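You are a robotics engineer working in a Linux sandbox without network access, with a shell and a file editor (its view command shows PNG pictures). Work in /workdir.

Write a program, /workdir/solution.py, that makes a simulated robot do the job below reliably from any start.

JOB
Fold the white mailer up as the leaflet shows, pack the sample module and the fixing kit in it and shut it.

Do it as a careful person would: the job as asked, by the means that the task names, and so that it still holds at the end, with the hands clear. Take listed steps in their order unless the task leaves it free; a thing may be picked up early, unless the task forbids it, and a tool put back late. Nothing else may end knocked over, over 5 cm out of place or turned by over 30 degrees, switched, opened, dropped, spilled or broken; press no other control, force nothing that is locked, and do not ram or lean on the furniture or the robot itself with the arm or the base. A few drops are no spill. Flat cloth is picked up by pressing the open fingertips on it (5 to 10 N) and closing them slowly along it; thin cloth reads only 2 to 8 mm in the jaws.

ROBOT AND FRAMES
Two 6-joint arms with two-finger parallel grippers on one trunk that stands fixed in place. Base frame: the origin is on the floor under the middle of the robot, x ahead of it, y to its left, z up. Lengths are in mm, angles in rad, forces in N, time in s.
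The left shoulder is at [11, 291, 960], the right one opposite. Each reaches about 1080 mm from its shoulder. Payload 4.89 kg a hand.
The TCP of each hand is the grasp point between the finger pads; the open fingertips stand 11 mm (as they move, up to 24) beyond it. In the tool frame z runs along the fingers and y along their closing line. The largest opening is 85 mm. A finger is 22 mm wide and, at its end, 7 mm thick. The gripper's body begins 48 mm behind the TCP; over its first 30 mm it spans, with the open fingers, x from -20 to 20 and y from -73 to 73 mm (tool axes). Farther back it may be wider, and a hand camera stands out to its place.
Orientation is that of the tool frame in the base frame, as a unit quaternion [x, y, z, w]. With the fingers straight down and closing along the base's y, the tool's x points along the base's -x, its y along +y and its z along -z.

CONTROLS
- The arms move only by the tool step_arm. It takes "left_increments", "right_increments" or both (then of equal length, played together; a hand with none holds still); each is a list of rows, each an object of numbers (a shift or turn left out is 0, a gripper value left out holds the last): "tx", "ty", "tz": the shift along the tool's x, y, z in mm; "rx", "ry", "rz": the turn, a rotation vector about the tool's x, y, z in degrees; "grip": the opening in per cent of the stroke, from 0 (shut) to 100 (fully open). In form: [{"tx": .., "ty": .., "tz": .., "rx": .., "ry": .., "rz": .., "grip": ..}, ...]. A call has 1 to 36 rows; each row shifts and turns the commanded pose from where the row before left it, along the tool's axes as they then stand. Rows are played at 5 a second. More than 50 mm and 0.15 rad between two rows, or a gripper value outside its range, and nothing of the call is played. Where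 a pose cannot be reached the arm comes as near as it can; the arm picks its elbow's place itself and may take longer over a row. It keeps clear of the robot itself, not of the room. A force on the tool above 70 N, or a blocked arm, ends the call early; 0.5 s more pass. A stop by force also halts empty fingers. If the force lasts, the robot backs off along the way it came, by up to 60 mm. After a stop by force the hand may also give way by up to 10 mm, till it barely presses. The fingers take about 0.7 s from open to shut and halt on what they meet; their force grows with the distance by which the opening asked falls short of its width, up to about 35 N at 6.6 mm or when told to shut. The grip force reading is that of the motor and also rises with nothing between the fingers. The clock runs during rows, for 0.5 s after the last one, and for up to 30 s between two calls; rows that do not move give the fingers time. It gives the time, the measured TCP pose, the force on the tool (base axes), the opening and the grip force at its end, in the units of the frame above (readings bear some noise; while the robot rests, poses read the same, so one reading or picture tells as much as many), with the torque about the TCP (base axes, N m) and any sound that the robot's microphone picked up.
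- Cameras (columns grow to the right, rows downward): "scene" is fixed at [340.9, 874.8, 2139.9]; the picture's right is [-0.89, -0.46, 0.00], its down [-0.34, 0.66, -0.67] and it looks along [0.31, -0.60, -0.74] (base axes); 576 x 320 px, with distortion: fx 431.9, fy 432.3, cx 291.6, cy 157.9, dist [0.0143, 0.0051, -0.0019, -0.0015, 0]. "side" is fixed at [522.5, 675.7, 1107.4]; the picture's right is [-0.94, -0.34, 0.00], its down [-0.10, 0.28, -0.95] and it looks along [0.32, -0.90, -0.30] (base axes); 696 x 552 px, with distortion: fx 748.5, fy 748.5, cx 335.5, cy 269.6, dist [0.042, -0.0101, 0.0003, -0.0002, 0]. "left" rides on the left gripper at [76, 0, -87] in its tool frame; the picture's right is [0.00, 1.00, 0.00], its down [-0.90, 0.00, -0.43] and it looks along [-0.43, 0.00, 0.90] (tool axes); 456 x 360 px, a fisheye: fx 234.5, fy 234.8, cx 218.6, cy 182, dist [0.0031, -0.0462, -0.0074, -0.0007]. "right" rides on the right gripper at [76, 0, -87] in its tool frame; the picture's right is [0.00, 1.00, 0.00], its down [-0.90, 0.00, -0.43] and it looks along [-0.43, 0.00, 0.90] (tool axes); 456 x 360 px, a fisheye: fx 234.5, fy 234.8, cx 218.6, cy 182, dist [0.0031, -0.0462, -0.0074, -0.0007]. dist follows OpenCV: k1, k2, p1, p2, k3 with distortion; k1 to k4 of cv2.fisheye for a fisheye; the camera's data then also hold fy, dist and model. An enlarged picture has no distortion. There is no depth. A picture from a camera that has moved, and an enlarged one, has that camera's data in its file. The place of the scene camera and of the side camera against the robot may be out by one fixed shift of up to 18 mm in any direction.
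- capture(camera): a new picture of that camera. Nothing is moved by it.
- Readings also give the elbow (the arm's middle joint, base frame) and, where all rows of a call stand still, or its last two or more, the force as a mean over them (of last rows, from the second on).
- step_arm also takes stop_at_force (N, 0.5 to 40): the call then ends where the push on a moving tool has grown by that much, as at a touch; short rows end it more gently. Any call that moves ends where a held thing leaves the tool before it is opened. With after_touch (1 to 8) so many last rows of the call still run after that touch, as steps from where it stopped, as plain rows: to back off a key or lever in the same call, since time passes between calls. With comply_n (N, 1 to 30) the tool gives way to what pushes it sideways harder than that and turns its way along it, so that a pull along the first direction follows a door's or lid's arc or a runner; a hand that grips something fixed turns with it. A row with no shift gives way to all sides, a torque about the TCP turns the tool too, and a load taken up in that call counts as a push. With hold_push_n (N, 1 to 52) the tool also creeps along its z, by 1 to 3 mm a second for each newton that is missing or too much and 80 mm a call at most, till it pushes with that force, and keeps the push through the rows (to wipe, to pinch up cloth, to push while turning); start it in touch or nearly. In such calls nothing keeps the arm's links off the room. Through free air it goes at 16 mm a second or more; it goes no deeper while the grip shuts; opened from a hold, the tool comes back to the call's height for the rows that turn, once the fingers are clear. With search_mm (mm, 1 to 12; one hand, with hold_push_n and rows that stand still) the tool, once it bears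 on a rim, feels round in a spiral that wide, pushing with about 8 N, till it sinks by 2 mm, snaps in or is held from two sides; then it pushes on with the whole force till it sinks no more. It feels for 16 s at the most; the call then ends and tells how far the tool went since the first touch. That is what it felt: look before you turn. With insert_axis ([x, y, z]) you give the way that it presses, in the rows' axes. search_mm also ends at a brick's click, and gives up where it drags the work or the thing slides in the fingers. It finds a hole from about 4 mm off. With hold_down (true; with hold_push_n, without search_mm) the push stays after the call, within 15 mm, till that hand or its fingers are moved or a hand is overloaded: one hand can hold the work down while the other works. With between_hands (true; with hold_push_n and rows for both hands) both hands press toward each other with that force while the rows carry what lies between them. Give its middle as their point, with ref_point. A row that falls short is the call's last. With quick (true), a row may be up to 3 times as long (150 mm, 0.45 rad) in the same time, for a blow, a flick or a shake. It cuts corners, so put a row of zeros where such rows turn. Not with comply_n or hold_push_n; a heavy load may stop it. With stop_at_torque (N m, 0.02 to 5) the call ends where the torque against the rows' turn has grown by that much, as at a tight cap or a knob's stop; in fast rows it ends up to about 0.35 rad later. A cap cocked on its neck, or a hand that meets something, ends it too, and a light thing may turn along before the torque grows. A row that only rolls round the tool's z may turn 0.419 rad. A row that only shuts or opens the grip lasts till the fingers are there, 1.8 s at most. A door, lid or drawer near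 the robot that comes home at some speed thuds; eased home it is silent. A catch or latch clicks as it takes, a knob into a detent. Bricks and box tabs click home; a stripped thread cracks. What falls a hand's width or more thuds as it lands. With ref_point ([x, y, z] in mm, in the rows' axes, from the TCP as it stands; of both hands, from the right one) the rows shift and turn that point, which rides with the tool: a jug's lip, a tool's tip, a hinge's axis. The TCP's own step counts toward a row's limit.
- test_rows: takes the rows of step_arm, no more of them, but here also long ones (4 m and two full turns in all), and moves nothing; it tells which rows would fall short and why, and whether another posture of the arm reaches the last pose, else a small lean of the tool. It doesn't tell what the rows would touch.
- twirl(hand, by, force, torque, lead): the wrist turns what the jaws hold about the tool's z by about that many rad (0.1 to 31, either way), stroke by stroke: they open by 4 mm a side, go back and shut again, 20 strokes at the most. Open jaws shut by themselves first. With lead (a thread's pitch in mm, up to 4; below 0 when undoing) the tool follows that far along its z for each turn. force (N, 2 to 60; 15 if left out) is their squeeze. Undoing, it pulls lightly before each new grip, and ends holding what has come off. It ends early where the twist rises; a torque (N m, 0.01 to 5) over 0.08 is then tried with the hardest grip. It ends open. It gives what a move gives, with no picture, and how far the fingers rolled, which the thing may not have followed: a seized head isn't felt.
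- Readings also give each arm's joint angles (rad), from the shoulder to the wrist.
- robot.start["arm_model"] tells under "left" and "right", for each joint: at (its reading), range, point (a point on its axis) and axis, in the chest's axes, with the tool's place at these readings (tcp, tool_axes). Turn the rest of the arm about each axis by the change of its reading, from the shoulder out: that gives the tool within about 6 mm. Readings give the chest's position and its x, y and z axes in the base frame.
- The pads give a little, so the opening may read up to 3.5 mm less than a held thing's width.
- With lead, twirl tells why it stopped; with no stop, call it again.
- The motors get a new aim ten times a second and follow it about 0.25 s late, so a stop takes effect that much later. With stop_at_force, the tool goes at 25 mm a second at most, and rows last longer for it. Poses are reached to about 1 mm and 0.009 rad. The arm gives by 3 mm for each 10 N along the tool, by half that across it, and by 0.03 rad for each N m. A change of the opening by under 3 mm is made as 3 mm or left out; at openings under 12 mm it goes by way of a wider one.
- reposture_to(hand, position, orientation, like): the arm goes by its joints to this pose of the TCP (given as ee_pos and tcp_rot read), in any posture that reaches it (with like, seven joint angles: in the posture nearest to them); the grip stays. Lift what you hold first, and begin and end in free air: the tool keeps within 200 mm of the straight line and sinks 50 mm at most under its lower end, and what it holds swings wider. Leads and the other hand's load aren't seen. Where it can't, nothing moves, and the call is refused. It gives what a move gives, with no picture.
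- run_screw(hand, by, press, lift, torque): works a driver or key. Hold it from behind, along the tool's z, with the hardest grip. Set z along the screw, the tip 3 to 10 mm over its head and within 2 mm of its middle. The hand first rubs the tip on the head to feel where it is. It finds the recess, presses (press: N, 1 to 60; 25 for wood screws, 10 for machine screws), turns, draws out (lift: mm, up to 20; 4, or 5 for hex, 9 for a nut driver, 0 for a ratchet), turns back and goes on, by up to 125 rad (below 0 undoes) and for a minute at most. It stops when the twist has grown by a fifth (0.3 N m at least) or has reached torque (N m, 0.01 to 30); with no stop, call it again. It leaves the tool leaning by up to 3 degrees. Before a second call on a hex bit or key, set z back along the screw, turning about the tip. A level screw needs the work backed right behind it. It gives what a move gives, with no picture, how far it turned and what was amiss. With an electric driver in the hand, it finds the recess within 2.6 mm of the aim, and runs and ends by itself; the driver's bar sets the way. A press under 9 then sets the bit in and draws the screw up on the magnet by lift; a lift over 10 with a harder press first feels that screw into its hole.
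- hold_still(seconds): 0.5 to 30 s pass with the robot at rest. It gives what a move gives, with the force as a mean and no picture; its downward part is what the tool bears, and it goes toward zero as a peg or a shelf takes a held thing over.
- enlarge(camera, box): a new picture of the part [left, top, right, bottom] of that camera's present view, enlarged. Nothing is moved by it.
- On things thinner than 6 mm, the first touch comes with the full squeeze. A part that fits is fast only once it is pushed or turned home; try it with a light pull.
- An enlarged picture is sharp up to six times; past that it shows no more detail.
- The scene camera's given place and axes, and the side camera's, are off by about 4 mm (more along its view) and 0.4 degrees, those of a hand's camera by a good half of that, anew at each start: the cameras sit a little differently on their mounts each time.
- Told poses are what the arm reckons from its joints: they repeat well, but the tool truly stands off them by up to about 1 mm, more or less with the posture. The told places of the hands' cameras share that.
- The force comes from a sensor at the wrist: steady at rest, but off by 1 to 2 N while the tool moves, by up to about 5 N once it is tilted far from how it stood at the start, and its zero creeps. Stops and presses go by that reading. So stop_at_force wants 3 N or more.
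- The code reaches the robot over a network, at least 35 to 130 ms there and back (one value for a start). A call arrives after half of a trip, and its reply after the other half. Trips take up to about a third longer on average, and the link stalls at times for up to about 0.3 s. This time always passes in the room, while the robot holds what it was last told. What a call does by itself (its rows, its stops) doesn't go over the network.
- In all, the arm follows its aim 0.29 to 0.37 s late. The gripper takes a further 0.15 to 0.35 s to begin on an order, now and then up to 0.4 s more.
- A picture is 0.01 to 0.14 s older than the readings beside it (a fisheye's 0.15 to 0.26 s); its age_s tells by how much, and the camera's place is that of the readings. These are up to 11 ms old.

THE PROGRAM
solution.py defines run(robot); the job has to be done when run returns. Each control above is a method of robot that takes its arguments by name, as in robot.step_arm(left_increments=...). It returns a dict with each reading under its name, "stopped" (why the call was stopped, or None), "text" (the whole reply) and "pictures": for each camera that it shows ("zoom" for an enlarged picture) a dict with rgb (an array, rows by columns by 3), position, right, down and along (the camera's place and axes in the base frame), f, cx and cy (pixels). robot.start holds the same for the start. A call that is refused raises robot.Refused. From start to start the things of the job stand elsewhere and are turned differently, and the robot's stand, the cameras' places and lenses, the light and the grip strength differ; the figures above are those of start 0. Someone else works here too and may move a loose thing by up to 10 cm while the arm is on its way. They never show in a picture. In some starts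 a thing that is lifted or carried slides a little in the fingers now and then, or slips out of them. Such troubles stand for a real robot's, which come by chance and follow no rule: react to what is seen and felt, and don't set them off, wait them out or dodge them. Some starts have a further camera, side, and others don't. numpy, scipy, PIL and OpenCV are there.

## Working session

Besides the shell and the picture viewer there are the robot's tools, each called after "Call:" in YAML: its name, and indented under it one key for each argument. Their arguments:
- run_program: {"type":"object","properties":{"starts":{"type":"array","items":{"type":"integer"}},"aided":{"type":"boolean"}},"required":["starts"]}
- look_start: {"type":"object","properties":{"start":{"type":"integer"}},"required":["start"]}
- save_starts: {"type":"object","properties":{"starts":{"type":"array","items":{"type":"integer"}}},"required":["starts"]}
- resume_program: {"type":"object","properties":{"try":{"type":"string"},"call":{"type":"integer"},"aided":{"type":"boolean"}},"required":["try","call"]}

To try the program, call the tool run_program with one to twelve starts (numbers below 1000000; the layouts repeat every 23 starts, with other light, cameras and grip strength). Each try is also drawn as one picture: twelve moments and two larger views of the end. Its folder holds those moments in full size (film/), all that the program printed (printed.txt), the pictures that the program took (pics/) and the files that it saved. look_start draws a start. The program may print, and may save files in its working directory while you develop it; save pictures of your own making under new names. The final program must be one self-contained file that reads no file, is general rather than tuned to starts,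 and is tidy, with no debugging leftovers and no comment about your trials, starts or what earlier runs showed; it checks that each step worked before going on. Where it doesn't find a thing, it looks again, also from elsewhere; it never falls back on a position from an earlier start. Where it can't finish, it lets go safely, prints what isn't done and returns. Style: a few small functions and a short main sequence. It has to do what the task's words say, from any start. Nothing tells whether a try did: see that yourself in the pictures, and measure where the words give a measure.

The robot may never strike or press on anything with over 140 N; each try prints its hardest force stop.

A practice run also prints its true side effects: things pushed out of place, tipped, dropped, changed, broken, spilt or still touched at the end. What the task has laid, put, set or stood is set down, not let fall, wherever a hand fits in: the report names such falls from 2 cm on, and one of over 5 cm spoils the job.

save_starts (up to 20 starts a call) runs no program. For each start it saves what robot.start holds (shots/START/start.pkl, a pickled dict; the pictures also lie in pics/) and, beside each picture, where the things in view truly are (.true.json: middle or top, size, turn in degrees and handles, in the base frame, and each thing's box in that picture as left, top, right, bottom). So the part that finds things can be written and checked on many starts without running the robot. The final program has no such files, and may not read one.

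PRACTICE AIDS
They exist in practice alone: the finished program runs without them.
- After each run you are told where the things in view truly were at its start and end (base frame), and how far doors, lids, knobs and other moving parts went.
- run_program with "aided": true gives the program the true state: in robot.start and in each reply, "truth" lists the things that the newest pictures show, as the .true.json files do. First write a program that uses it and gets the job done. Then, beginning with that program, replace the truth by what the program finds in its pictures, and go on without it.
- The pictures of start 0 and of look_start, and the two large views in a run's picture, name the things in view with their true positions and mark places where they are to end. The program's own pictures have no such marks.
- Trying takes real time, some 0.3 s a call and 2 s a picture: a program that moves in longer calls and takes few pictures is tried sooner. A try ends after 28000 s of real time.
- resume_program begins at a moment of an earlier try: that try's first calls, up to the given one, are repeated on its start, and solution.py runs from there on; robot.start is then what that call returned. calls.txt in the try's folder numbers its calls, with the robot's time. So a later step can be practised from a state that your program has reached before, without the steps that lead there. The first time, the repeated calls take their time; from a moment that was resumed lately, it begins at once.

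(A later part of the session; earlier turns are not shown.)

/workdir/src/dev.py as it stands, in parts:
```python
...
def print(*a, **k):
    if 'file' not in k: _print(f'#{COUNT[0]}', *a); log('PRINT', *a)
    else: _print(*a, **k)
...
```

Call:
run_program:
  starts: [46,49,59,70,74,75,80,88]
  aided: true

```text
start 46: the program ran to its end; ended at 202 s after 139 calls; force stops 0; side effects: none; picture: runs/045_start46/film.png
truly, at the start (base frame, mm): white mailer middle [773.0, -132.0, 741.0], turned -105.0 degrees; sample module middle [839.0, 191.0, 752.0], turned 164.0 degrees; white mailer inside top [777.0, -133.0, 743.0], turned -105.0 degrees; fixing kit middle [821.0, -525.0, 749.0], turned -15.0 degrees; white mailer left front ear middle [723.0, 6.0, 741.0], turned to -0.0 degrees (shut 90.0, open 0.0); white mailer front wall middle [690.0, -108.0, 741.0], turned to 0.0 degrees (shut 90.0, open 0.0); white mailer left inner wall middle [827.0, 63.0, 741.0], turned to 0.0 degrees (shut 90.0, open 0.0); white mailer left wall top middle [818.0, 29.0, 741.0], turned to 0.0 degrees (shut 90.0, open 0.0)
truly, at the end (base frame, mm): white mailer middle [664.0, 48.0, 742.0], turned 158.0 degrees; sample module middle [794.0, 283.0, 752.0], turned -180.0 degrees; white mailer inside top [662.0, 45.0, 743.0], turned 158.0 degrees; fixing kit middle [793.0, -623.0, 749.0], turned 0.0 degrees; white mailer right lid wing middle [540.0, 36.0, 859.0], turned to 0.0 degrees (shut 90.0, open 0.0); white mailer tuck flap middle [643.0, -3.0, 940.0], turned to 0.8 degrees (shut 90.0, open 0.0); white mailer right front ear middle [585.0, 171.0, 742.0], turned to 0.0 degrees (shut 90.0, open 0.0); white mailer right inner wall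 middle [476.0, 123.0, 739.0], turned to -0.0 degrees (shut 90.0, open 0.0); white mailer right wall top middle [509.0, 110.0, 740.0], turned to 0.0 degrees (shut 90.0, open 0.0); white mailer lid middle [643.0, -5.0, 859.0], turned to 4.0 degrees (shut 90.0, open 0.0); white mailer right outer wall middle [542.0, 97.0, 741.0], turned to -1.7 degrees (shut 90.0, open 0.0); white mailer right back ear middle [531.0, 31.0, 772.0], turned to -23.3 degrees (shut 90.0, open 0.0); white mailer front wall middle [696.0, 128.0, 742.0], turned to 1.2 degrees (shut 90.0, open 0.0); white mailer back wall middle [643.0, -4.0, 774.0], turned to 86.8 degrees (shut 90.0, open 0.0); white mailer left lid wing middle [746.0, -46.0, 859.0], turned to 0.1 degrees (shut 90.0, open 0.0)
truly, parts that move: white mailer left front ear turns from 90 (shut) to 0 (open) degrees: -0 at the start, -0 to 0.1 on the way, 0.1 at the end; white mailer front wall turns from 90 (shut) to 0 (open) degrees: 0 at the start, 0 to 1.4 on the way, 1.2 at the end; white mailer left inner wall turns from 90 (shut) to 0 (open) degrees: 0 at the start, 0 to 0 on the way, -0 at the end; white mailer left wall top turns from 90 (shut) to 0 (open) degrees: 0 at the start, 0 to 0 on the way, 0 at the end; white mailer right front ear turns from 90 (shut) to 0 (open) degrees: -0 at the start, -0 to -0 on the way, 0 at the end; white mailer right wall top turns from 90 (shut) to 0 (open) degrees: 0 at the start, 0 to 0.1 on the way, 0 at the end; white mailer right inner wall turns from 90 (shut) to 0 (open) degrees: 0 at the start, 0 to 0 on the way, -0 at the end; white mailer right outer wall turns from 90 (shut) to 0 (open) degrees: -0 at the start, -1.9 to -0 on the way, -1.7 at the end
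#105 Trouble with raising the back wall: the right hand did not get to where it was sent
#122 Trouble with raising the back wall: the box was not found
#137 Trouble with raising the back wall: the box was not found
#139 GAVE UP at raising the back wall

start 49: the program ran to its end; ended at 199 s after 136 calls; force stops 0; side effects: none; picture: runs/045_start49/film.png
truly, at the start (base frame, mm): white mailer middle [811.0, -299.0, 741.0], turned -44.0 degrees; sample module middle [891.0, 26.0, 752.0], turned -71.0 degrees; white mailer inside top [814.0, -297.0, 743.0], turned -44.0 degrees; fixing kit middle [809.0, -572.0, 749.0], turned 79.0 degrees; white mailer left inner wall middle [665.0, -160.0, 741.0], turned to -0.0 degrees (shut 90.0, open 0.0); white mailer left wall top middle [690.0, -184.0, 741.0], turned to -0.0 degrees (shut 90.0, open 0.0); white mailer left lid wing middle [849.0, -99.0, 741.0], turned to 0.0 degrees (shut 90.0, open 0.0); white mailer left back ear middle [784.0, -156.0, 741.0], turned to 0.0 degrees (shut 90.0, open 0.0); white mailer left outer wall middle [716.0, -209.0, 741.0], turned to -0.0 degrees (shut 90.0, open 0.0); white mailer left front ear middle [667.0, -279.0, 741.0], turned to -0.0 degrees (shut 90.0, open 0.0); white mailer front wall middle [752.0, -362.0, 741.0], turned to 0.0 degrees (shut 90.0, open 0.0)
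truly, at the end (base frame, mm): white mailer middle [723.0, -159.0, 742.0], turned 26.0 degrees; sample module middle [841.0, 280.0, 752.0], turned 0.0 degrees; white mailer inside top [722.0, -156.0, 743.0], turned 26.0 degrees; fixing kit middle [838.0, -624.0, 749.0], turned 0.0 degrees; white mailer left lid wing middle [596.0, -150.0, 858.0], turned to 0.0 degrees (shut 90.0, open 0.0); white mailer tuck flap middle [697.0, -104.0, 939.0], turned to -0.9 degrees (shut 90.0, open 0.0); white mailer left front ear middle [653.0, -287.0, 743.0], turned to 0.3 degrees (shut 90.0, open 0.0); white mailer left inner wall middle [541.0, -246.0, 739.0], turned to -0.0 degrees (shut 90.0, open 0.0); white mailer left wall top middle [573.0, -231.0, 740.0], turned to -0.0 degrees (shut 90.0, open 0.0); white mailer left outer wall middle [605.0, -216.0, 741.0], turned to -1.2 degrees (shut 90.0, open 0.0); white mailer left back ear middle [589.0, -153.0, 771.0], turned to -9.9 degrees (shut 90.0, open 0.0); white mailer lid middle [696.0, -102.0, 858.0], turned to 12.5 degrees (shut 90.0, open 0.0); white mailer front wall middle [760.0, -237.0, 743.0], turned to 1.0 degrees (shut 90.0, open 0.0); white mailer back wall middle [697.0, -105.0, 774.0], turned to 80.0 degrees (shut 90.0, open 0.0); white mailer right lid wing middle [796.0, -54.0, 858.0], turned to 0.0 degrees (shut 90.0, open 0.0)
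truly, parts that move: white mailer left inner wall turns from 90 (shut) to 0 (open) degrees: -0 at the start, -0 to -0 on the way, -0 at the end; white mailer left wall top turns from 90 (shut) to 0 (open) degrees: -0 at the start, -0 to -0 on the way, -0 at the end; white mailer left lid wing turns from 90 (shut) to 0 (open) degrees: 0 at the start, 0 to 0 on the way, 0 at the end; white mailer left back ear turns from 90 (shut) to 0 (open) degrees: 0 at the start, -27.4 to 0 on the way, -9.9 at the end; white mailer left outer wall turns from 90 (shut) to 0 (open) degrees: -0 at the start, -2.2 to -0 on the way, -1.2 at the end; white mailer left front ear turns from 90 (shut) to 0 (open) degrees: -0 at the start, -0 to 0.3 on the way, 0.3 at the end; white mailer front wall turns from 90 (shut) to 0 (open) degrees: 0 at the start, 0 to 1.3 on the way, 1 at the end; white mailer back wall turns from 90 (shut) to 0 (open) degrees: -0 at the start, -0 to 149.5 on the way, 80 at the end
#102 Trouble with raising the back wall: the left hand did not get to where it was sent
#119 Trouble with raising the back wall: the box was not found
#134 Trouble with raising the back wall: the box was not found
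#136 GAVE UP at raising the back wall

start 59: the program ran to its end; ended at 186 s after 121 calls; force stops 0; side effects: none; picture: runs/045_start59/film.png
truly, at the start (base frame, mm): white mailer middle [779.0, -307.0, 741.0], turned -9.0 degrees; sample module middle [716.0, 166.0, 752.0], turned 96.0 degrees; white mailer inside top [780.0, -303.0, 743.0], turned -9.0 degrees; fixing kit middle [717.0, -532.0, 749.0], turned -8.0 degrees; white mailer left inner wall middle [580.0, -275.0, 741.0], turned to -0.0 degrees (shut 90.0, open 0.0); white mailer left front ear middle [649.0, -372.0, 741.0], turned to -0.0 degrees (shut 90.0, open 0.0); white mailer left wall top middle [615.0, -281.0, 741.0], turned to -0.0 degrees (shut 90.0, open 0.0); white mailer left outer wall middle [650.0, -286.0, 741.0], turned to -0.0 degrees (shut 90.0, open 0.0); white mailer left back ear middle [675.0, -204.0, 741.0], turned to 0.0 degrees (shut 90.0, open 0.0); white mailer front wall middle [766.0, -392.0, 741.0], turned to 0.0 degrees (shut 90.0, open 0.0); white mailer left lid wing middle [697.0, -120.0, 741.0], turned to 0.0 degrees (shut 90.0, open 0.0); white mailer back wall middle [793.0, -221.0, 741.0], turned to -0.0 degrees (shut 90.0, open 0.0); white mailer tuck flap middle [819.0, -57.0, 741.0], turned to -0.0 degrees (shut 90.0, open 0.0); white mailer lid middle [806.0, -137.0, 741.0], turned to -0.0 degrees (shut 90.0, open 0.0); white mailer right front ear middle [883.0, -409.0, 741.0], turned to -0.0 degrees (shut 90.0, open 0.0)
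truly, at the end (base frame, mm): white mailer middle [703.0, -180.0, 741.0], turned 42.0 degrees; sample module middle [793.0, 282.0, 752.0], turned 180.0 degrees; white mailer inside top [701.0, -177.0, 743.0], turned 42.0 degrees; fixing kit middle [794.0, -622.0, 749.0], turned -1.0 degrees; white mailer left lid wing middle [578.0, -207.0, 858.0], turned to 0.0 degrees (shut 90.0, open 0.0); white mailer tuck flap middle [658.0, -130.0, 939.0], turned to -0.7 degrees (shut 90.0, open 0.0); white mailer left inner wall middle [554.0, -317.0, 742.0], turned to 0.0 degrees (shut 90.0, open 0.0); white mailer left wall top middle [580.0, -293.0, 742.0], turned to 0.0 degrees (shut 90.0, open 0.0); white mailer left back ear middle [573.0, -213.0, 772.0], turned to -11.6 degrees (shut 90.0, open 0.0); white mailer left outer wall middle [607.0, -269.0, 742.0], turned to 0.0 degrees (shut 90.0, open 0.0); white mailer lid middle [660.0, -132.0, 858.0], turned to 6.9 degrees (shut 90.0, open 0.0); white mailer left front ear middle [673.0, -323.0, 742.0], turned to 0.1 degrees (shut 90.0, open 0.0); white mailer back wall middle [664.0, -137.0, 774.0], turned to 81.5 degrees (shut 90.0, open 0.0); white mailer front wall middle [762.0, -244.0, 742.0], turned to 0.9 degrees (shut 90.0, open 0.0); white mailer right lid wing middle [742.0, -58.0, 858.0], turned to 0.0 degrees (shut 90.0, open 0.0)
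truly, parts that move: white mailer left inner wall turns from 90 (shut) to 0 (open) degrees: -0 at the start, -0 to -0 on the way, 0 at the end; white mailer left front ear turns from 90 (shut) to 0 (open) degrees: -0 at the start, -0 to 0.1 on the way, 0.1 at the end; white mailer left wall top turns from 90 (shut) to 0 (open) degrees: -0 at the start, -0 to -0 on the way, 0 at the end; white mailer left outer wall turns from 90 (shut) to 0 (open) degrees: -0 at the start, -0 to 0.3 on the way, 0 at the end; white mailer left back ear turns from 90 (shut) to 0 (open) degrees: 0 at the start, -30.5 to 0 on the way, -11.6 at the end; white mailer front wall turns from 90 (shut) to 0 (open) degrees: 0 at the start, 0 to 1.3 on the way, 0.9 at the end; white mailer left lid wing turns from 90 (shut) to 0 (open) degrees: 0 at the start, 0 to 0 on the way, 0 at the end; white mailer back wall turns from 90 (shut) to 0 (open) degrees: -0 at the start, -0 to 150.7 on the way, 81.5 at the end
#87 Trouble with raising the back wall: the left hand did not get to where it was sent
#104 Trouble with raising the back wall: the box was not found
#119 Trouble with raising the back wall: the box was not found
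#121 GAVE UP at raising the back wall

start 70: the program ran to its end; ended at 717 s after 407 calls; force stops 0; side effects: none; picture: runs/045_start70/film.png
truly, at the start (base frame, mm): white mailer middle [764.0, -138.0, 741.0], turned -90.0 degrees; sample module middle [703.0, 186.0, 752.0], turned 27.0 degrees; white mailer inside top [768.0, -138.0, 743.0], turned -90.0 degrees; fixing kit middle [701.0, -578.0, 749.0], turned -1.0 degrees; white mailer left front ear middle [679.0, -19.0, 741.0], turned to -0.0 degrees (shut 90.0, open 0.0); white mailer right inner wall middle [763.0, -340.0, 741.0], turned to 0.0 degrees (shut 90.0, open 0.0); white mailer right wall top middle [763.0, -305.0, 741.0], turned to 0.0 degrees (shut 90.0, open 0.0); white mailer right front ear middle [678.0, -257.0, 741.0], turned to -0.0 degrees (shut 90.0, open 0.0); white mailer left inner wall middle [765.0, 64.0, 741.0], turned to 0.0 degrees (shut 90.0, open 0.0); white mailer left wall top middle [765.0, 29.0, 741.0], turned to 0.0 degrees (shut 90.0, open 0.0); white mailer left outer wall middle [764.0, -7.0, 741.0], turned to -0.0 degrees (shut 90.0, open 0.0); white mailer right outer wall middle [763.0, -269.0, 741.0], turned to -0.0 degrees (shut 90.0, open 0.0); white mailer front wall middle [678.0, -138.0, 741.0], turned to 0.0 degrees (shut 90.0, open 0.0); white mailer right back ear middle [848.0, -257.0, 741.0], turned to 0.0 degrees (shut 90.0, open 0.0)
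truly, at the end (base frame, mm): white mailer middle [715.0, -59.0, 741.0], turned -89.0 degrees; sample module middle [712.0, -64.0, 755.0], turned -89.0 degrees; white mailer inside top [719.0, -59.0, 743.0], turned -89.0 degrees; fixing kit middle [714.0, -60.0, 776.0], turned 91.0 degrees; white mailer left wall top middle [713.0, 36.0, 806.0], turned to 92.6 degrees (shut 90.0, open 0.0); white mailer right wall top middle [717.0, -154.0, 807.0], turned to 89.9 degrees (shut 90.0, open 0.0); white mailer left front ear middle [683.0, 36.0, 773.0], turned to 89.5 degrees (shut 90.0, open 0.0); white mailer right front ear middle [686.0, -155.0, 773.0], turned to 89.5 degrees (shut 90.0, open 0.0); white mailer left outer wall middle [713.0, 40.0, 774.0], turned to 89.6 degrees (shut 90.0, open 0.0); white mailer left lid wing middle [714.0, 29.0, 781.0], turned to 89.1 degrees (shut 90.0, open 0.0); white mailer right outer wall middle [717.0, -157.0, 774.0], turned to 89.6 degrees (shut 90.0, open 0.0); white mailer left inner wall middle [713.0, 32.0, 774.0], turned to 86.8 degrees (shut 90.0, open 0.0); white mailer right lid wing middle [718.0, -146.0, 781.0], turned to 89.1 degrees (shut 90.0, open 0.0); white mailer right inner wall middle [717.0, -150.0, 775.0], turned to 89.4 degrees (shut 90.0, open 0.0); white mailer left back ear middle [743.0, 37.0, 772.0], turned to 89.5 degrees (shut 90.0, open 0.0); white mailer right back ear middle [746.0, -153.0, 772.0], turned to 89.5 degrees (shut 90.0, open 0.0)
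truly, parts that move: white mailer left front ear turns from 90 (shut) to 0 (open) degrees: -0 at the start, -17.5 to 171.3 on the way, 89.5 at the end; white mailer right inner wall turns from 90 (shut) to 0 (open) degrees: 0 at the start, 0 to 102.1 on the way, 89.4 at the end; white mailer right wall top turns from 90 (shut) to 0 (open) degrees: 0 at the start, 0 to 99.3 on the way, 89.9 at the end; white mailer right front ear turns from 90 (shut) to 0 (open) degrees: -0 at the start, -17.5 to 164 on the way, 89.5 at the end; white mailer left inner wall turns from 90 (shut) to 0 (open) degrees: 0 at the start, 0 to 109.6 on the way, 86.8 at the end; white mailer left wall top turns from 90 (shut) to 0 (open) degrees: 0 at the start, 0 to 99.5 on the way, 92.6 at the end; white mailer left outer wall turns from 90 (shut) to 0 (open) degrees: -0 at the start, -1.8 to 92.9 on the way, 89.6 at the end; white mailer right outer wall turns from 90 (shut) to 0 (open) degrees: -0 at the start, -0 to 92.9 on the way, 89.6 at the end
#287 Trouble with packing the sample module: the fingers came down on the sample module
#407 END F=89 B=91 L=91 T=89 lo=90 lt=93 li=87 ro=90 rt=90 ri=89 lfe=90 rfe=90 lbe=90 rbe=90 lw=89 rw=89 box(715,-59,741;-89,0) mod(712,-64,755;-89,0) kit(714,-60,776;91,0)

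start 74: the program ran to its end; ended at 651 s after 352 calls; force stops 0; side effects: sp box flap is still touched; picture: runs/045_start74/film.png
truly, at the start (base frame, mm): white mailer middle [748.0, -117.0, 741.0], turned -119.0 degrees; sample module middle [736.0, 232.0, 752.0], turned 58.0 degrees; white mailer inside top [751.0, -119.0, 743.0], turned -119.0 degrees; fixing kit middle [780.0, -526.0, 749.0], turned 64.0 degrees; white mailer right inner wall middle [650.0, -294.0, 741.0], turned to 0.0 degrees (shut 90.0, open 0.0); white mailer right wall top middle [667.0, -263.0, 741.0], turned to 0.0 degrees (shut 90.0, open 0.0); white mailer right outer wall middle [685.0, -231.0, 741.0], turned to -0.0 degrees (shut 90.0, open 0.0); white mailer right front ear middle [616.0, -180.0, 741.0], turned to -0.0 degrees (shut 90.0, open 0.0); white mailer right back ear middle [765.0, -262.0, 741.0], turned to 0.0 degrees (shut 90.0, open 0.0); white mailer left front ear middle [730.0, 28.0, 741.0], turned to -0.0 degrees (shut 90.0, open 0.0); white mailer front wall middle [672.0, -75.0, 741.0], turned to 0.0 degrees (shut 90.0, open 0.0); white mailer right lid wing middle [845.0, -297.0, 741.0], turned to 0.0 degrees (shut 90.0, open 0.0); white mailer left outer wall middle [811.0, -2.0, 741.0], turned to -0.0 degrees (shut 90.0, open 0.0); white mailer left wall top middle [828.0, 30.0, 741.0], turned to 0.0 degrees (shut 90.0, open 0.0); white mailer left inner wall middle [845.0, 60.0, 741.0], turned to 0.0 degrees (shut 90.0, open 0.0); white mailer back wall middle [824.0, -158.0, 741.0], turned to -0.0 degrees (shut 90.0, open 0.0)
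truly, at the end (base frame, mm): white mailer middle [716.0, -61.0, 741.0], turned -90.0 degrees; sample module middle [718.0, -67.0, 755.0], turned 91.0 degrees; white mailer inside top [720.0, -61.0, 743.0], turned -90.0 degrees; fixing kit middle [717.0, -66.0, 776.0], turned 91.0 degrees; white mailer tuck flap middle [773.0, -60.0, 940.0], turned to 3.0 degrees (shut 90.0, open 0.0); white mailer lid middle [771.0, -60.0, 859.0], turned to -3.9 degrees (shut 90.0, open 0.0); white mailer right lid wing middle [748.0, -146.0, 860.0], turned to 93.8 degrees (shut 90.0, open 0.0); white mailer left lid wing middle [770.0, 51.0, 859.0], turned to 0.1 degrees (shut 90.0, open 0.0); white mailer back wall middle [769.0, -60.0, 774.0], turned to 91.2 degrees (shut 90.0, open 0.0); white mailer left wall top middle [715.0, 35.0, 806.0], turned to 93.2 degrees (shut 90.0, open 0.0); white mailer right wall top middle [716.0, -156.0, 807.0], turned to 88.9 degrees (shut 90.0, open 0.0); white mailer left back ear middle [745.0, 35.0, 772.0], turned to 89.5 degrees (shut 90.0, open 0.0); white mailer left inner wall middle [715.0, 31.0, 774.0], turned to 86.2 degrees (shut 90.0, open 0.0); white mailer left outer wall middle [715.0, 38.0, 774.0], turned to 89.6 degrees (shut 90.0, open 0.0); white mailer right back ear middle [746.0, -156.0, 772.0], turned to 89.5 degrees (shut 90.0, open 0.0); white mailer front wall middle [662.0, -61.0, 774.0], turned to 90.1 degrees (shut 90.0, open 0.0)
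truly, parts that move: white mailer right inner wall turns from 90 (shut) to 0 (open) degrees: 0 at the start, 0 to 109.4 on the way, 90.5 at the end; white mailer right wall top turns from 90 (shut) to 0 (open) degrees: 0 at the start, 0 to 99.2 on the way, 88.9 at the end; white mailer right outer wall turns from 90 (shut) to 0 (open) degrees: -0 at the start, -0.7 to 93 on the way, 89.6 at the end; white mailer right front ear turns from 90 (shut) to 0 (open) degrees: -0 at the start, -24 to 167.3 on the way, 89.5 at the end; white mailer right back ear turns from 90 (shut) to 0 (open) degrees: 0 at the start, -73.5 to 170.3 on the way, 89.5 at the end; white mailer left front ear turns from 90 (shut) to 0 (open) degrees: -0 at the start, -24 to 170.9 on the way, 89.5 at the end; white mailer front wall turns from 90 (shut) to 0 (open) degrees: 0 at the start, 0 to 145.2 on the way, 90.1 at the end; white mailer right lid wing turns from 90 (shut) to 0 (open) degrees: 0 at the start, -0.1 to 161.2 on the way, 93.8 at the end
#335 Trouble with folding the right wing: the wing still sticks out
#343 Trouble with folding the right wing: the wing still sticks out
#351 Trouble with folding the right wing: the wing still sticks out
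#352 GAVE UP at folding the right wing

start 75: the program ran to its end; ended at 165 s after 117 calls; force stops 0; side effects: none; picture: runs/045_start75/film.png
truly, at the start (base frame, mm): white mailer middle [805.0, -338.0, 741.0], turned 144.0 degrees; sample module middle [766.0, 71.0, 752.0], turned 78.0 degrees; white mailer inside top [802.0, -342.0, 743.0], turned 144.0 degrees; fixing kit middle [844.0, -678.0, 749.0], turned -167.0 degrees; white mailer right lid wing middle [614.0, -411.0, 741.0], turned to 0.0 degrees (shut 90.0, open 0.0); white mailer tuck flap middle [655.0, -542.0, 741.0], turned to -0.0 degrees (shut 90.0, open 0.0); white mailer lid middle [703.0, -477.0, 741.0], turned to -0.0 degrees (shut 90.0, open 0.0); white mailer right back ear middle [659.0, -337.0, 741.0], turned to 0.0 degrees (shut 90.0, open 0.0); white mailer back wall middle [754.0, -408.0, 741.0], turned to -0.0 degrees (shut 90.0, open 0.0); white mailer left lid wing middle [793.0, -542.0, 741.0], turned to 0.0 degrees (shut 90.0, open 0.0); white mailer right inner wall middle [642.0, -219.0, 741.0], turned to -0.0 degrees (shut 90.0, open 0.0); white mailer right outer wall middle [699.0, -261.0, 741.0], turned to -0.0 degrees (shut 90.0, open 0.0); white mailer right wall top middle [670.0, -240.0, 741.0], turned to -0.0 degrees (shut 90.0, open 0.0); white mailer left back ear middle [850.0, -477.0, 741.0], turned to 0.0 degrees (shut 90.0, open 0.0); white mailer right front ear middle [759.0, -199.0, 741.0], turned to -0.0 degrees (shut 90.0, open 0.0); white mailer left outer wall middle [910.0, -416.0, 741.0], turned to -0.0 degrees (shut 90.0, open 0.0)
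truly, at the end (base frame, mm): white mailer middle [703.0, -134.0, 741.0], turned 162.0 degrees; sample module middle [843.0, 282.0, 752.0], turned 180.0 degrees; white mailer inside top [702.0, -137.0, 743.0], turned 162.0 degrees; fixing kit middle [844.0, -678.0, 749.0], turned -167.0 degrees; white mailer tuck flap middle [683.0, -194.0, 940.0], turned to 0.8 degrees (shut 90.0, open 0.0); white mailer lid middle [684.0, -192.0, 859.0], turned to 2.0 degrees (shut 90.0, open 0.0); white mailer right lid wing middle [579.0, -157.0, 859.0], turned to -0.0 degrees (shut 90.0, open 0.0); white mailer left lid wing middle [789.0, -227.0, 859.0], turned to 0.0 degrees (shut 90.0, open 0.0); white mailer back wall middle [685.0, -187.0, 774.0], turned to 85.7 degrees (shut 90.0, open 0.0); white mailer right back ear middle [571.0, -158.0, 772.0], turned to -20.9 degrees (shut 90.0, open 0.0); white mailer left back ear middle [794.0, -232.0, 772.0], turned to -20.9 degrees (shut 90.0, open 0.0); white mailer right front ear middle [617.0, -15.0, 742.0], turned to 0.0 degrees (shut 90.0, open 0.0); white mailer right outer wall middle [579.0, -92.0, 741.0], turned to -1.6 degrees (shut 90.0, open 0.0); white mailer right wall top middle [545.0, -81.0, 740.0], turned to 0.0 degrees (shut 90.0, open 0.0)
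truly, parts that move: white mailer right lid wing turns from 90 (shut) to 0 (open) degrees: 0 at the start, 0 to 0 on the way, -0 at the end; white mailer tuck flap turns from 90 (shut) to 0 (open) degrees: -0 at the start, -0 to 0.8 on the way, 0.8 at the end; white mailer lid turns from 90 (shut) to 0 (open) degrees: -0 at the start, -0 to 7.2 on the way, 2 at the end; white mailer right back ear turns from 90 (shut) to 0 (open) degrees: 0 at the start, -48.2 to 0 on the way, -20.9 at the end; white mailer back wall turns from 90 (shut) to 0 (open) degrees: -0 at the start, -0 to 154.4 on the way, 85.7 at the end; white mailer left lid wing turns from 90 (shut) to 0 (open) degrees: 0 at the start, 0 to 0 on the way, 0 at the end; white mailer right inner wall turns from 90 (shut) to 0 (open) degrees: -0 at the start, -0 to -0 on the way, -0 at the end; white mailer right outer wall turns from 90 (shut) to 0 (open) degrees: -0 at the start, -2.1 to -0 on the way, -1.6 at the end
#26 Trouble with putting the sample module aside: stopped in row 5 (left hand): the held thing left the tool; the commanded pose is now the measured one
#83 Trouble with raising the back wall: the right hand did not get to where it was sent
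#100 Trouble with raising the back wall: the box was not found
#115 Trouble with raising the back wall: the box was not found
#117 GAVE UP at raising the back wall

start 80: the program ran to its end; ended at 169 s after 117 calls; force stops 0; side effects: none; picture: runs/045_start80/film.png
truly, at the start (base frame, mm): white mailer middle [763.0, -333.0, 741.0], turned -98.0 degrees; sample module middle [753.0, 108.0, 752.0], turned 148.0 degrees; white mailer inside top [767.0, -333.0, 743.0], turned -98.0 degrees; fixing kit middle [752.0, -655.0, 749.0], turned 143.0 degrees; white mailer right front ear middle [662.0, -439.0, 741.0], turned to -0.0 degrees (shut 90.0, open 0.0); white mailer right inner wall middle [735.0, -533.0, 741.0], turned to 0.0 degrees (shut 90.0, open 0.0); white mailer right wall top middle [740.0, -498.0, 741.0], turned to 0.0 degrees (shut 90.0, open 0.0); white mailer right outer wall middle [745.0, -462.0, 741.0], turned to -0.0 degrees (shut 90.0, open 0.0); white mailer front wall middle [677.0, -321.0, 741.0], turned to 0.0 degrees (shut 90.0, open 0.0); white mailer left front ear middle [694.0, -203.0, 741.0], turned to -0.0 degrees (shut 90.0, open 0.0); white mailer right back ear middle [831.0, -462.0, 741.0], turned to 0.0 degrees (shut 90.0, open 0.0); white mailer left inner wall middle [790.0, -132.0, 741.0], turned to 0.0 degrees (shut 90.0, open 0.0); white mailer left wall top middle [785.0, -167.0, 741.0], turned to 0.0 degrees (shut 90.0, open 0.0)
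truly, at the end (base frame, mm): white mailer middle [668.0, -139.0, 742.0], turned 15.0 degrees; sample module middle [794.0, 282.0, 752.0], turned 180.0 degrees; white mailer inside top [667.0, -135.0, 743.0], turned 15.0 degrees; fixing kit middle [752.0, -655.0, 749.0], turned 143.0 degrees; white mailer left front ear middle [575.0, -251.0, 742.0], turned to 0.0 degrees (shut 90.0, open 0.0); white mailer tuck flap middle [604.0, 106.0, 742.0], turned to 0.0 degrees (shut 90.0, open 0.0); white mailer left inner wall middle [473.0, -190.0, 741.0], turned to -0.0 degrees (shut 90.0, open 0.0); white mailer left wall top middle [507.0, -181.0, 741.0], turned to -0.0 degrees (shut 90.0, open 0.0); white mailer left outer wall middle [541.0, -172.0, 741.0], turned to -0.5 degrees (shut 90.0, open 0.0); white mailer front wall middle [690.0, -222.0, 742.0], turned to 0.0 degrees (shut 90.0, open 0.0); white mailer lid middle [624.0, 27.0, 741.0], turned to 0.0 degrees (shut 90.0, open 0.0); white mailer left lid wing middle [517.0, -1.0, 742.0], turned to 0.0 degrees (shut 90.0, open 0.0); white mailer right lid wing middle [732.0, 55.0, 742.0], turned to 0.0 degrees (shut 90.0, open 0.0); white mailer left back ear middle [531.0, -87.0, 742.0], turned to 0.0 degrees (shut 90.0, open 0.0)
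truly, parts that move: white mailer right front ear turns from 90 (shut) to 0 (open) degrees: -0 at the start, -0 to 0.1 on the way, 0.1 at the end; white mailer right inner wall turns from 90 (shut) to 0 (open) degrees: 0 at the start, 0 to 0 on the way, 0 at the end; white mailer right wall top turns from 90 (shut) to 0 (open) degrees: 0 at the start, 0 to 0 on the way, 0 at the end; white mailer right outer wall turns from 90 (shut) to 0 (open) degrees: -0 at the start, -0 to -0 on the way, 0 at the end; white mailer front wall turns from 90 (shut) to 0 (open) degrees: 0 at the start, 0 to 0 on the way, 0 at the end; white mailer left front ear turns from 90 (shut) to 0 (open) degrees: -0 at the start, -0 to -0 on the way, 0 at the end; white mailer right back ear turns from 90 (shut) to 0 (open) degrees: 0 at the start, 0 to 0 on the way, 0 at the end; white mailer left inner wall turns from 90 (shut) to 0 (open) degrees: 0 at the start, 0 to 0 on the way, -0 at the end
#85 Trouble with raising the back wall: the box was not found
#100 Trouble with raising the back wall: the box was not found
#115 Trouble with raising the back wall: the box was not found
#117 GAVE UP at raising the back wall

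start 88: the program ran to its end; ended at 697 s after 368 calls; force stops 0; side effects: none; picture: runs/045_start88/film.png
truly, at the start (base frame, mm): white mailer middle [795.0, -124.0, 741.0], turned -105.0 degrees; sample module middle [904.0, 220.0, 752.0], turned -173.0 degrees; white mailer inside top [798.0, -125.0, 743.0], turned -105.0 degrees; fixing kit middle [785.0, -642.0, 749.0], turned 28.0 degrees; white mailer right front ear middle [681.0, -215.0, 741.0], turned to -0.0 degrees (shut 90.0, open 0.0); white mailer left front ear middle [744.0, 14.0, 741.0], turned to -0.0 degrees (shut 90.0, open 0.0); white mailer right inner wall middle [741.0, -318.0, 741.0], turned to 0.0 degrees (shut 90.0, open 0.0); white mailer right wall top middle [750.0, -284.0, 741.0], turned to 0.0 degrees (shut 90.0, open 0.0); white mailer front wall middle [711.0, -101.0, 741.0], turned to 0.0 degrees (shut 90.0, open 0.0); white mailer right outer wall middle [760.0, -250.0, 741.0], turned to -0.0 degrees (shut 90.0, open 0.0); white mailer left wall top middle [839.0, 37.0, 741.0], turned to 0.0 degrees (shut 90.0, open 0.0); white mailer left inner wall middle [848.0, 71.0, 741.0], turned to 0.0 degrees (shut 90.0, open 0.0); white mailer left outer wall middle [829.0, 3.0, 741.0], turned to -0.0 degrees (shut 90.0, open 0.0)
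truly, at the end (base frame, mm): white mailer middle [770.0, -61.0, 741.0], turned -90.0 degrees; sample module middle [763.0, -66.0, 755.0], turned 90.0 degrees; white mailer inside top [774.0, -61.0, 743.0], turned -90.0 degrees; fixing kit middle [769.0, -61.0, 776.0], turned 90.0 degrees; white mailer right wall top middle [771.0, -156.0, 806.0], turned to 92.6 degrees (shut 90.0, open 0.0); white mailer left wall top middle [769.0, 34.0, 806.0], turned to 92.5 degrees (shut 90.0, open 0.0); white mailer right front ear middle [740.0, -156.0, 773.0], turned to 89.5 degrees (shut 90.0, open 0.0); white mailer left front ear middle [739.0, 34.0, 773.0], turned to 89.5 degrees (shut 90.0, open 0.0); white mailer right outer wall middle [771.0, -159.0, 774.0], turned to 89.6 degrees (shut 90.0, open 0.0); white mailer left outer wall middle [769.0, 38.0, 774.0], turned to 89.6 degrees (shut 90.0, open 0.0); white mailer right lid wing middle [772.0, -148.0, 780.0], turned to 89.1 degrees (shut 90.0, open 0.0); white mailer right inner wall middle [771.0, -152.0, 774.0], turned to 86.7 degrees (shut 90.0, open 0.0); white mailer left lid wing middle [771.0, 26.0, 780.0], turned to 89.1 degrees (shut 90.0, open 0.0); white mailer left inner wall middle [769.0, 30.0, 774.0], turned to 86.8 degrees (shut 90.0, open 0.0); white mailer right back ear middle [800.0, -156.0, 772.0], turned to 89.5 degrees (shut 90.0, open 0.0); white mailer left back ear middle [799.0, 34.0, 772.0], turned to 89.5 degrees (shut 90.0, open 0.0)
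truly, parts that move: white mailer right front ear turns from 90 (shut) to 0 (open) degrees: -0 at the start, -18.1 to 170.8 on the way, 89.5 at the end; white mailer left front ear turns from 90 (shut) to 0 (open) degrees: -0 at the start, -18.1 to 166.4 on the way, 89.5 at the end; white mailer right inner wall turns from 90 (shut) to 0 (open) degrees: 0 at the start, 0 to 108.2 on the way, 86.7 at the end; white mailer right wall top turns from 90 (shut) to 0 (open) degrees: 0 at the start, 0 to 99.5 on the way, 92.6 at the end; white mailer front wall turns from 90 (shut) to 0 (open) degrees: 0 at the start, 0 to 143.1 on the way, 89.2 at the end; white mailer right outer wall turns from 90 (shut) to 0 (open) degrees: -0 at the start, -0.6 to 93.1 on the way, 89.6 at the end; white mailer left wall top turns from 90 (shut) to 0 (open) degrees: 0 at the start, 0 to 99.6 on the way, 92.5 at the end; white mailer left inner wall turns from 90 (shut) to 0 (open) degrees: 0 at the start, 0 to 109.2 on the way, 86.8 at the end
#317 Trouble with folding the right wing: the wing still sticks out
#368 END F=89 B=91 L=91 T=88 lo=90 lt=92 li=87 ro=90 rt=93 ri=87 lfe=90 rfe=90 lbe=90 rbe=90 lw=89 rw=89 box(770,-61,741;-90,0) mod(763,-66,755;90,0) kit(769,-61,776;90,0)
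```

```bash
cd /workdir; for s in 46 49 59 75 70 74 88; do echo == $s; grep -E "raise_back_wall" runs/045_start$s/log.txt | grep -E "B=|L=" | cut -c1-130 | sed 's/raise_//' | head -4; done; echo; grep -v "pic " runs/045_start80/log.txt | sed -n '/STEP raising the back/,$p' | grep -vE "push_along|STEP" | cut -c1-150 | head -30; grep -v "pic " runs/045_start74/log.txt | sed -n '/STEP folding the right wing/,$p' | grep -E "CLEAR|FIT|fold_round|BOXERR" | cut -c1-150 | head -12;  grep -hE "OFFSET|BOXERR" runs/045_start{70,74,88}/log.txt | grep -B1 -A1 OFFSET
```

```text
== 46
#103 154s back_wall:600 r F=-1,0,1 w=0.0 z=90 B=122 L=9  
#105 161s back_wall:602 r F=-11,-14,42 w=0.0 z=35 B=148 L=4 ro=-2 lbe=-20 rbe=-20 box(658,20,741;166,0)  
== 49
#100 152s back_wall:600 l F=-1,1,1 w=0.0 z=91 B=117 L=19  
#102 159s back_wall:602 l F=-13,16,38 w=0.0 z=37 B=147 L=13 lo=-2 lbe=-18 rbe=-18 box(713,-128,741;21,0)  
== 59
#85 136s back_wall:600 l F=0,1,1 w=0.0 z=89 B=121 L=12  
#87 145s back_wall:602 l F=-15,16,41 w=0.0 z=36 B=148 L=8 lbe=-20 rbe=-20 box(686,-159,741;41,0)  
== 75
#81 116s back_wall:600 r F=0,-2,1 w=0.0 z=90 F=2 B=123 L=7  
#83 124s back_wall:602 r F=-12,-18,42 w=0.0 z=34 B=147 L=2 ro=-2 lbe=-18 rbe=-18 box(700,-155,741;166,0)  
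== 70
#109 164s back_wall:600 l F=-1,1,1 w=0.0 z=88 B=122 L=12  
#111 171s back_wall:602 l F=-9,13,36 w=0.0 z=33 B=146 L=6 lo=-2 lbe=-17 rbe=-17 box(672,-148,741;15,0)  
#112 178s back_wall:603  B=160 lbe=-70 rbe=-70  
#113 182s back_wall:604 l F=-1,1,2 w=0.0 z=47 B=95 lbe=-35 rbe=-35 box(672,-151,741;15,0)  
== 74
#97 156s back_wall:600 r F=-2,-1,2 w=0.0 z=89 B=120 L=14  
#99 164s back_wall:602 r F=-12,-17,44 w=0.0 z=33 B=147 L=7 lbe=-17 rbe=-17 box(674,28,741;163,0)  
#100 170s back_wall:603  B=161 lbe=-74 rbe=-74  
#101 175s back_wall:604 r F=1,0,2 w=0.0 z=47 B=97 lbe=-38 rbe=-38 box(674,31,742;163,0)  
== 88
#77 125s back_wall:600 r F=-1,-1,2 w=0.0 z=88 B=121 L=10  
#79 132s back_wall:602 r F=-12,-16,40 w=0.0 z=33 B=147 L=4 lbe=-17 rbe=-17 box(721,63,741;162,0)  
#80 139s back_wall:603  B=160 lbe=-72 rbe=-72  
#81 143s back_wall:604 r F=2,1,1 w=0.0 z=47 B=96 lbe=-36 rbe=-36 box(722,65,742;162,0)  

   BOXERR uv [ 0.5 -1.3] -0.4
   FIT FLAT n=2 (765,-333;-98) share=0.95 err 1.6,0.4,0.3
   FIT FLAT n=1 (764,-332;-97) share=0.95 err 1.5,0.6,0.6
   FIT FLAT n=2 (727,-310;-66) share=0.14 err 42.5,-55.2,-21.6
   FIT FLAT n=2 (717,-244;-103) share=0.17 err 31.7,10.7,-58.9
   FIT FLAT n=2 (782,-465;-96) share=0.14 err 97.1,-209.7,-52.3
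   FIT FLAT n=2 (702,-202;-132) share=0.24 err 17.0,52.7,-88.1
   FIT FLAT n=2 (783,-453;-96) share=0.12 err 97.7,-198.3,-51.7
   FIT FLAT n=2 (867,-292;-92) share=0.14 err 182.5,-36.7,-47.5
   FIT FLAT n=2 (875,-223;-114) share=0.09 err 190.2,31.6,-69.9
   FIT FLAT n=2 (903,-406;-46) share=0.13 err 218.5,-150.8,-2.5
   FIT FLAT n=2 (767,-163;-151) share=0.19 err 81.7,91.6,-106.9
   FIT FLAT n=2 (835,-470;-111) share=0.18 err 149.5,-215.5,-67.1
   FIT FLAT n=2 (659,-265;-102) share=0.19 err -25.6,-10.4,-58.2
   FIT FLAT n=2 (688,-253;-115) share=0.26 err 2.8,1.6,-70.6
   FIT FLAT n=2 (695,-406;-128) share=0.12 err 10.4,-150.5,-84.4
   FIT FLAT n=2 (680,-180;-78) share=0.22 err -5.1,74.6,-33.8
   FIT FLAT n=2 (729,-463;-133) share=0.10 err 44.0,-208.2,-88.6
   FIT FLAT n=2 (959,-303;-93) share=0.14 err 273.7,-47.9,-49.4
   FIT FLAT n=2 (898,-222;-117) share=0.17 err 212.9,33.1,-73.3
   FIT FLAT n=2 (949,-436;-76) share=0.12 err 263.5,-181.1,-32.0
   FIT FLAT n=2 (919,-221;-59) share=0.25 err 234.4,34.2,-15.2
   FIT FLAT n=2 (832,-458;-115) share=0.16 err 146.8,-203.4,-71.0
   FIT FLAT n=2 (645,-317;-91) share=0.14 err -40.2,-62.4,-46.8
   FIT FLAT n=2 (686,-255;-44) share=0.91 err 0.7,0.5,-0.2
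   FIT FLAT n=1 (685,-255;-44) share=0.93 err 0.4,-0.3,-0.0
   FIT FLAT n=2 (637,-201;-70) share=0.17 err -31.2,-61.8,-85.4
   FIT FLAT n=2 (667,-140;-54) share=0.20 err -0.9,-1.3,-69.3
   FIT FLAT n=2 (753,-270;-54) share=0.05 err 84.7,-131.0,-69.2
   FIT FLAT n=2 (705,-77;-69) share=0.22 err 37.0,61.7,-84.4
   BOXERR uv [-2.5 -1.9] -0.6
   FIT TRAY n=2 (718,-64;-89) share=0.93 err 1.9,-2.9,0.5
   FIT TRAY n=1 (717,-67;-90) share=0.78 err 0.9,-5.9,0.5
#330 605s fold_round:777 r F=2,0,3 w=0.0 z=126   
#331 610s fold_round:778 r F=0,-2,3 w=0.0 z=125 rw=161  
#332 613s fold_round:779 r F=2,0,3 w=0.0 z=125 rw=87  
   CLEAR [-2.4 -6.  -9.9]
#338 622s fold_round:777 r F=2,-2,2 w=0.0 z=125   
#339 627s fold_round:778 r F=0,-2,2 w=0.0 z=125 rw=161  
#340 630s fold_round:779 r F=2,0,2 w=0.0 z=125 rw=91  
   CLEAR [-0.9 -5.5 -9. ]
#346 639s fold_round:777 r F=2,-1,3 w=0.0 z=125   
   BOXERR uv [-2.  0.] 0.0
   OFFSET 0.6659256728063025
   BOXERR uv [-0. -1.] 0.0
   OFFSET -2.567855350136284
   BOXERR uv [-2. -1.] 0.0
--
   BOXERR uv [0. 1.] 0.0
   OFFSET 0.5260188591891293
   BOXERR uv [1. 1.] 0.0
   OFFSET -2.867677474028056
   BOXERR uv [-1.  0.] 0.0
--
   BOXERR uv [-1.  0.] 0.0
   OFFSET 1.826110986611724
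   BOXERR uv [-0. -1.] 0.0
   OFFSET -1.624565140477074
   BOXERR uv [0. 0.] 0.0
```

```bash
cd /workdir && grep -v "pic " runs/045_start70/log.txt | sed -n '/STEP packing the sample/,/STEP packing the fix/p' | cut -c1-170 | sed -n 5,32p; ls runs/045_start74/pics | tail -3; python3 - <<'P'
import cv2,glob
fs=sorted(glob.glob('/workdir/runs/045_start74/pics/*right.png'))
a=cv2.imread(fs[-1]); cv2.imwrite('/workdir/tmp/a.png',cv2.resize(a,None,fx=1.6,fy=1.6)); print(fs[-1])
P
```

```text
#275 510s free_hands:715 l F=0,0,0 w=0.0 z=291 r F=-1,0,0 w=0.0 z=289   
   FIT TRAY n=2 (707,-62;-90) share=0.99 err -0.1,-3.0,-0.2
#279 513s spot_item:866 l F=0,0,0 w=85.2 z=291 r F=-1,0,0 w=0.0 z=289   
#283 517s pick:909 l F=0,0,0 w=85.2 z=110   
   FIT item n=1 (791,281;-180) share=1.00 err -1.7,-1.5,0.4
#286 519s pick:914 l F=0,0,0 w=85.2 z=38 mod(756,337,752;-1,0)  
#287 521s pick:915 l F=-1,0,3 w=82.8 z=17 mod(739,361,752;-1,0) STOP stopped in row 1 (left hand): the force on the tool changed  
PRINT Trouble with packing the sample module: the fingers came down on the sample module
#288 523s withdraw:224 l F=0,-1,0 w=85.2 z=21   
#289 525s withdraw:225 l F=0,0,0 w=85.2 z=270   
#290 527s withdraw:226 l F=0,0,0 w=0.0 z=289   
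#291 528s withdraw:226 r F=-1,0,0 w=0.0 z=289   
#292 529s free_hands:715 l F=0,0,0 w=0.0 z=289 r F=-1,0,0 w=0.0 z=289   
   FIT TRAY n=2 (707,-62;-90) share=0.98 err -0.2,-2.8,-0.2
#296 532s spot_item:866 l F=-1,0,1 w=85.2 z=290 r F=-1,0,0 w=0.0 z=289   
#300 535s pick:909 l F=-1,0,0 w=85.2 z=110   
   FIT item n=1 (737,360;179) share=1.00 err -2.2,-0.8,-0.1
#303 538s pick:914 l F=0,0,0 w=85.2 z=37   
#304 539s pick:915 l F=0,0,1 w=85.2 z=12   
#305 541s pick:916 l F=-1,-1,0 w=54.0 z=12   
#306 544s carry:934 l F=0,0,-2 w=54.0 z=29 mod(708,156,768;-90,1)  
   FIT TRAY n=1 (707,-60;-91) share=0.86 err 0.1,-0.6,-0.7
#309 548s pack:966 l F=0,0,-2 w=54.0 z=93 mod(706,-63,833;-90,1)  
#310 552s set_down:925 l F=-1,0,-2 w=54.0 z=23 box(709,-59,742;-90,0) mod(706,-64,763;-90,1) STOP stopped in row 3 (left hand): the force on the tool changed  
#311 554s set_down:927 l F=-1,0,2 w=62.4 z=23 box(712,-59,742;-90,0) mod(709,-64,755;-90,0)  
#312 555s set_down:928 l F=0,0,0 w=62.4 z=82 L=-20  
#313 559s set_down:929 l F=0,0,0 w=0.0 z=290   
#314 560s spot_item:866 l F=0,0,0 w=85.2 z=290 r F=0,0,0 w=0.0 z=289   
390_right.png
398_right.json
398_right.png
/workdir/runs/045_start74/pics/398_right.png
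```

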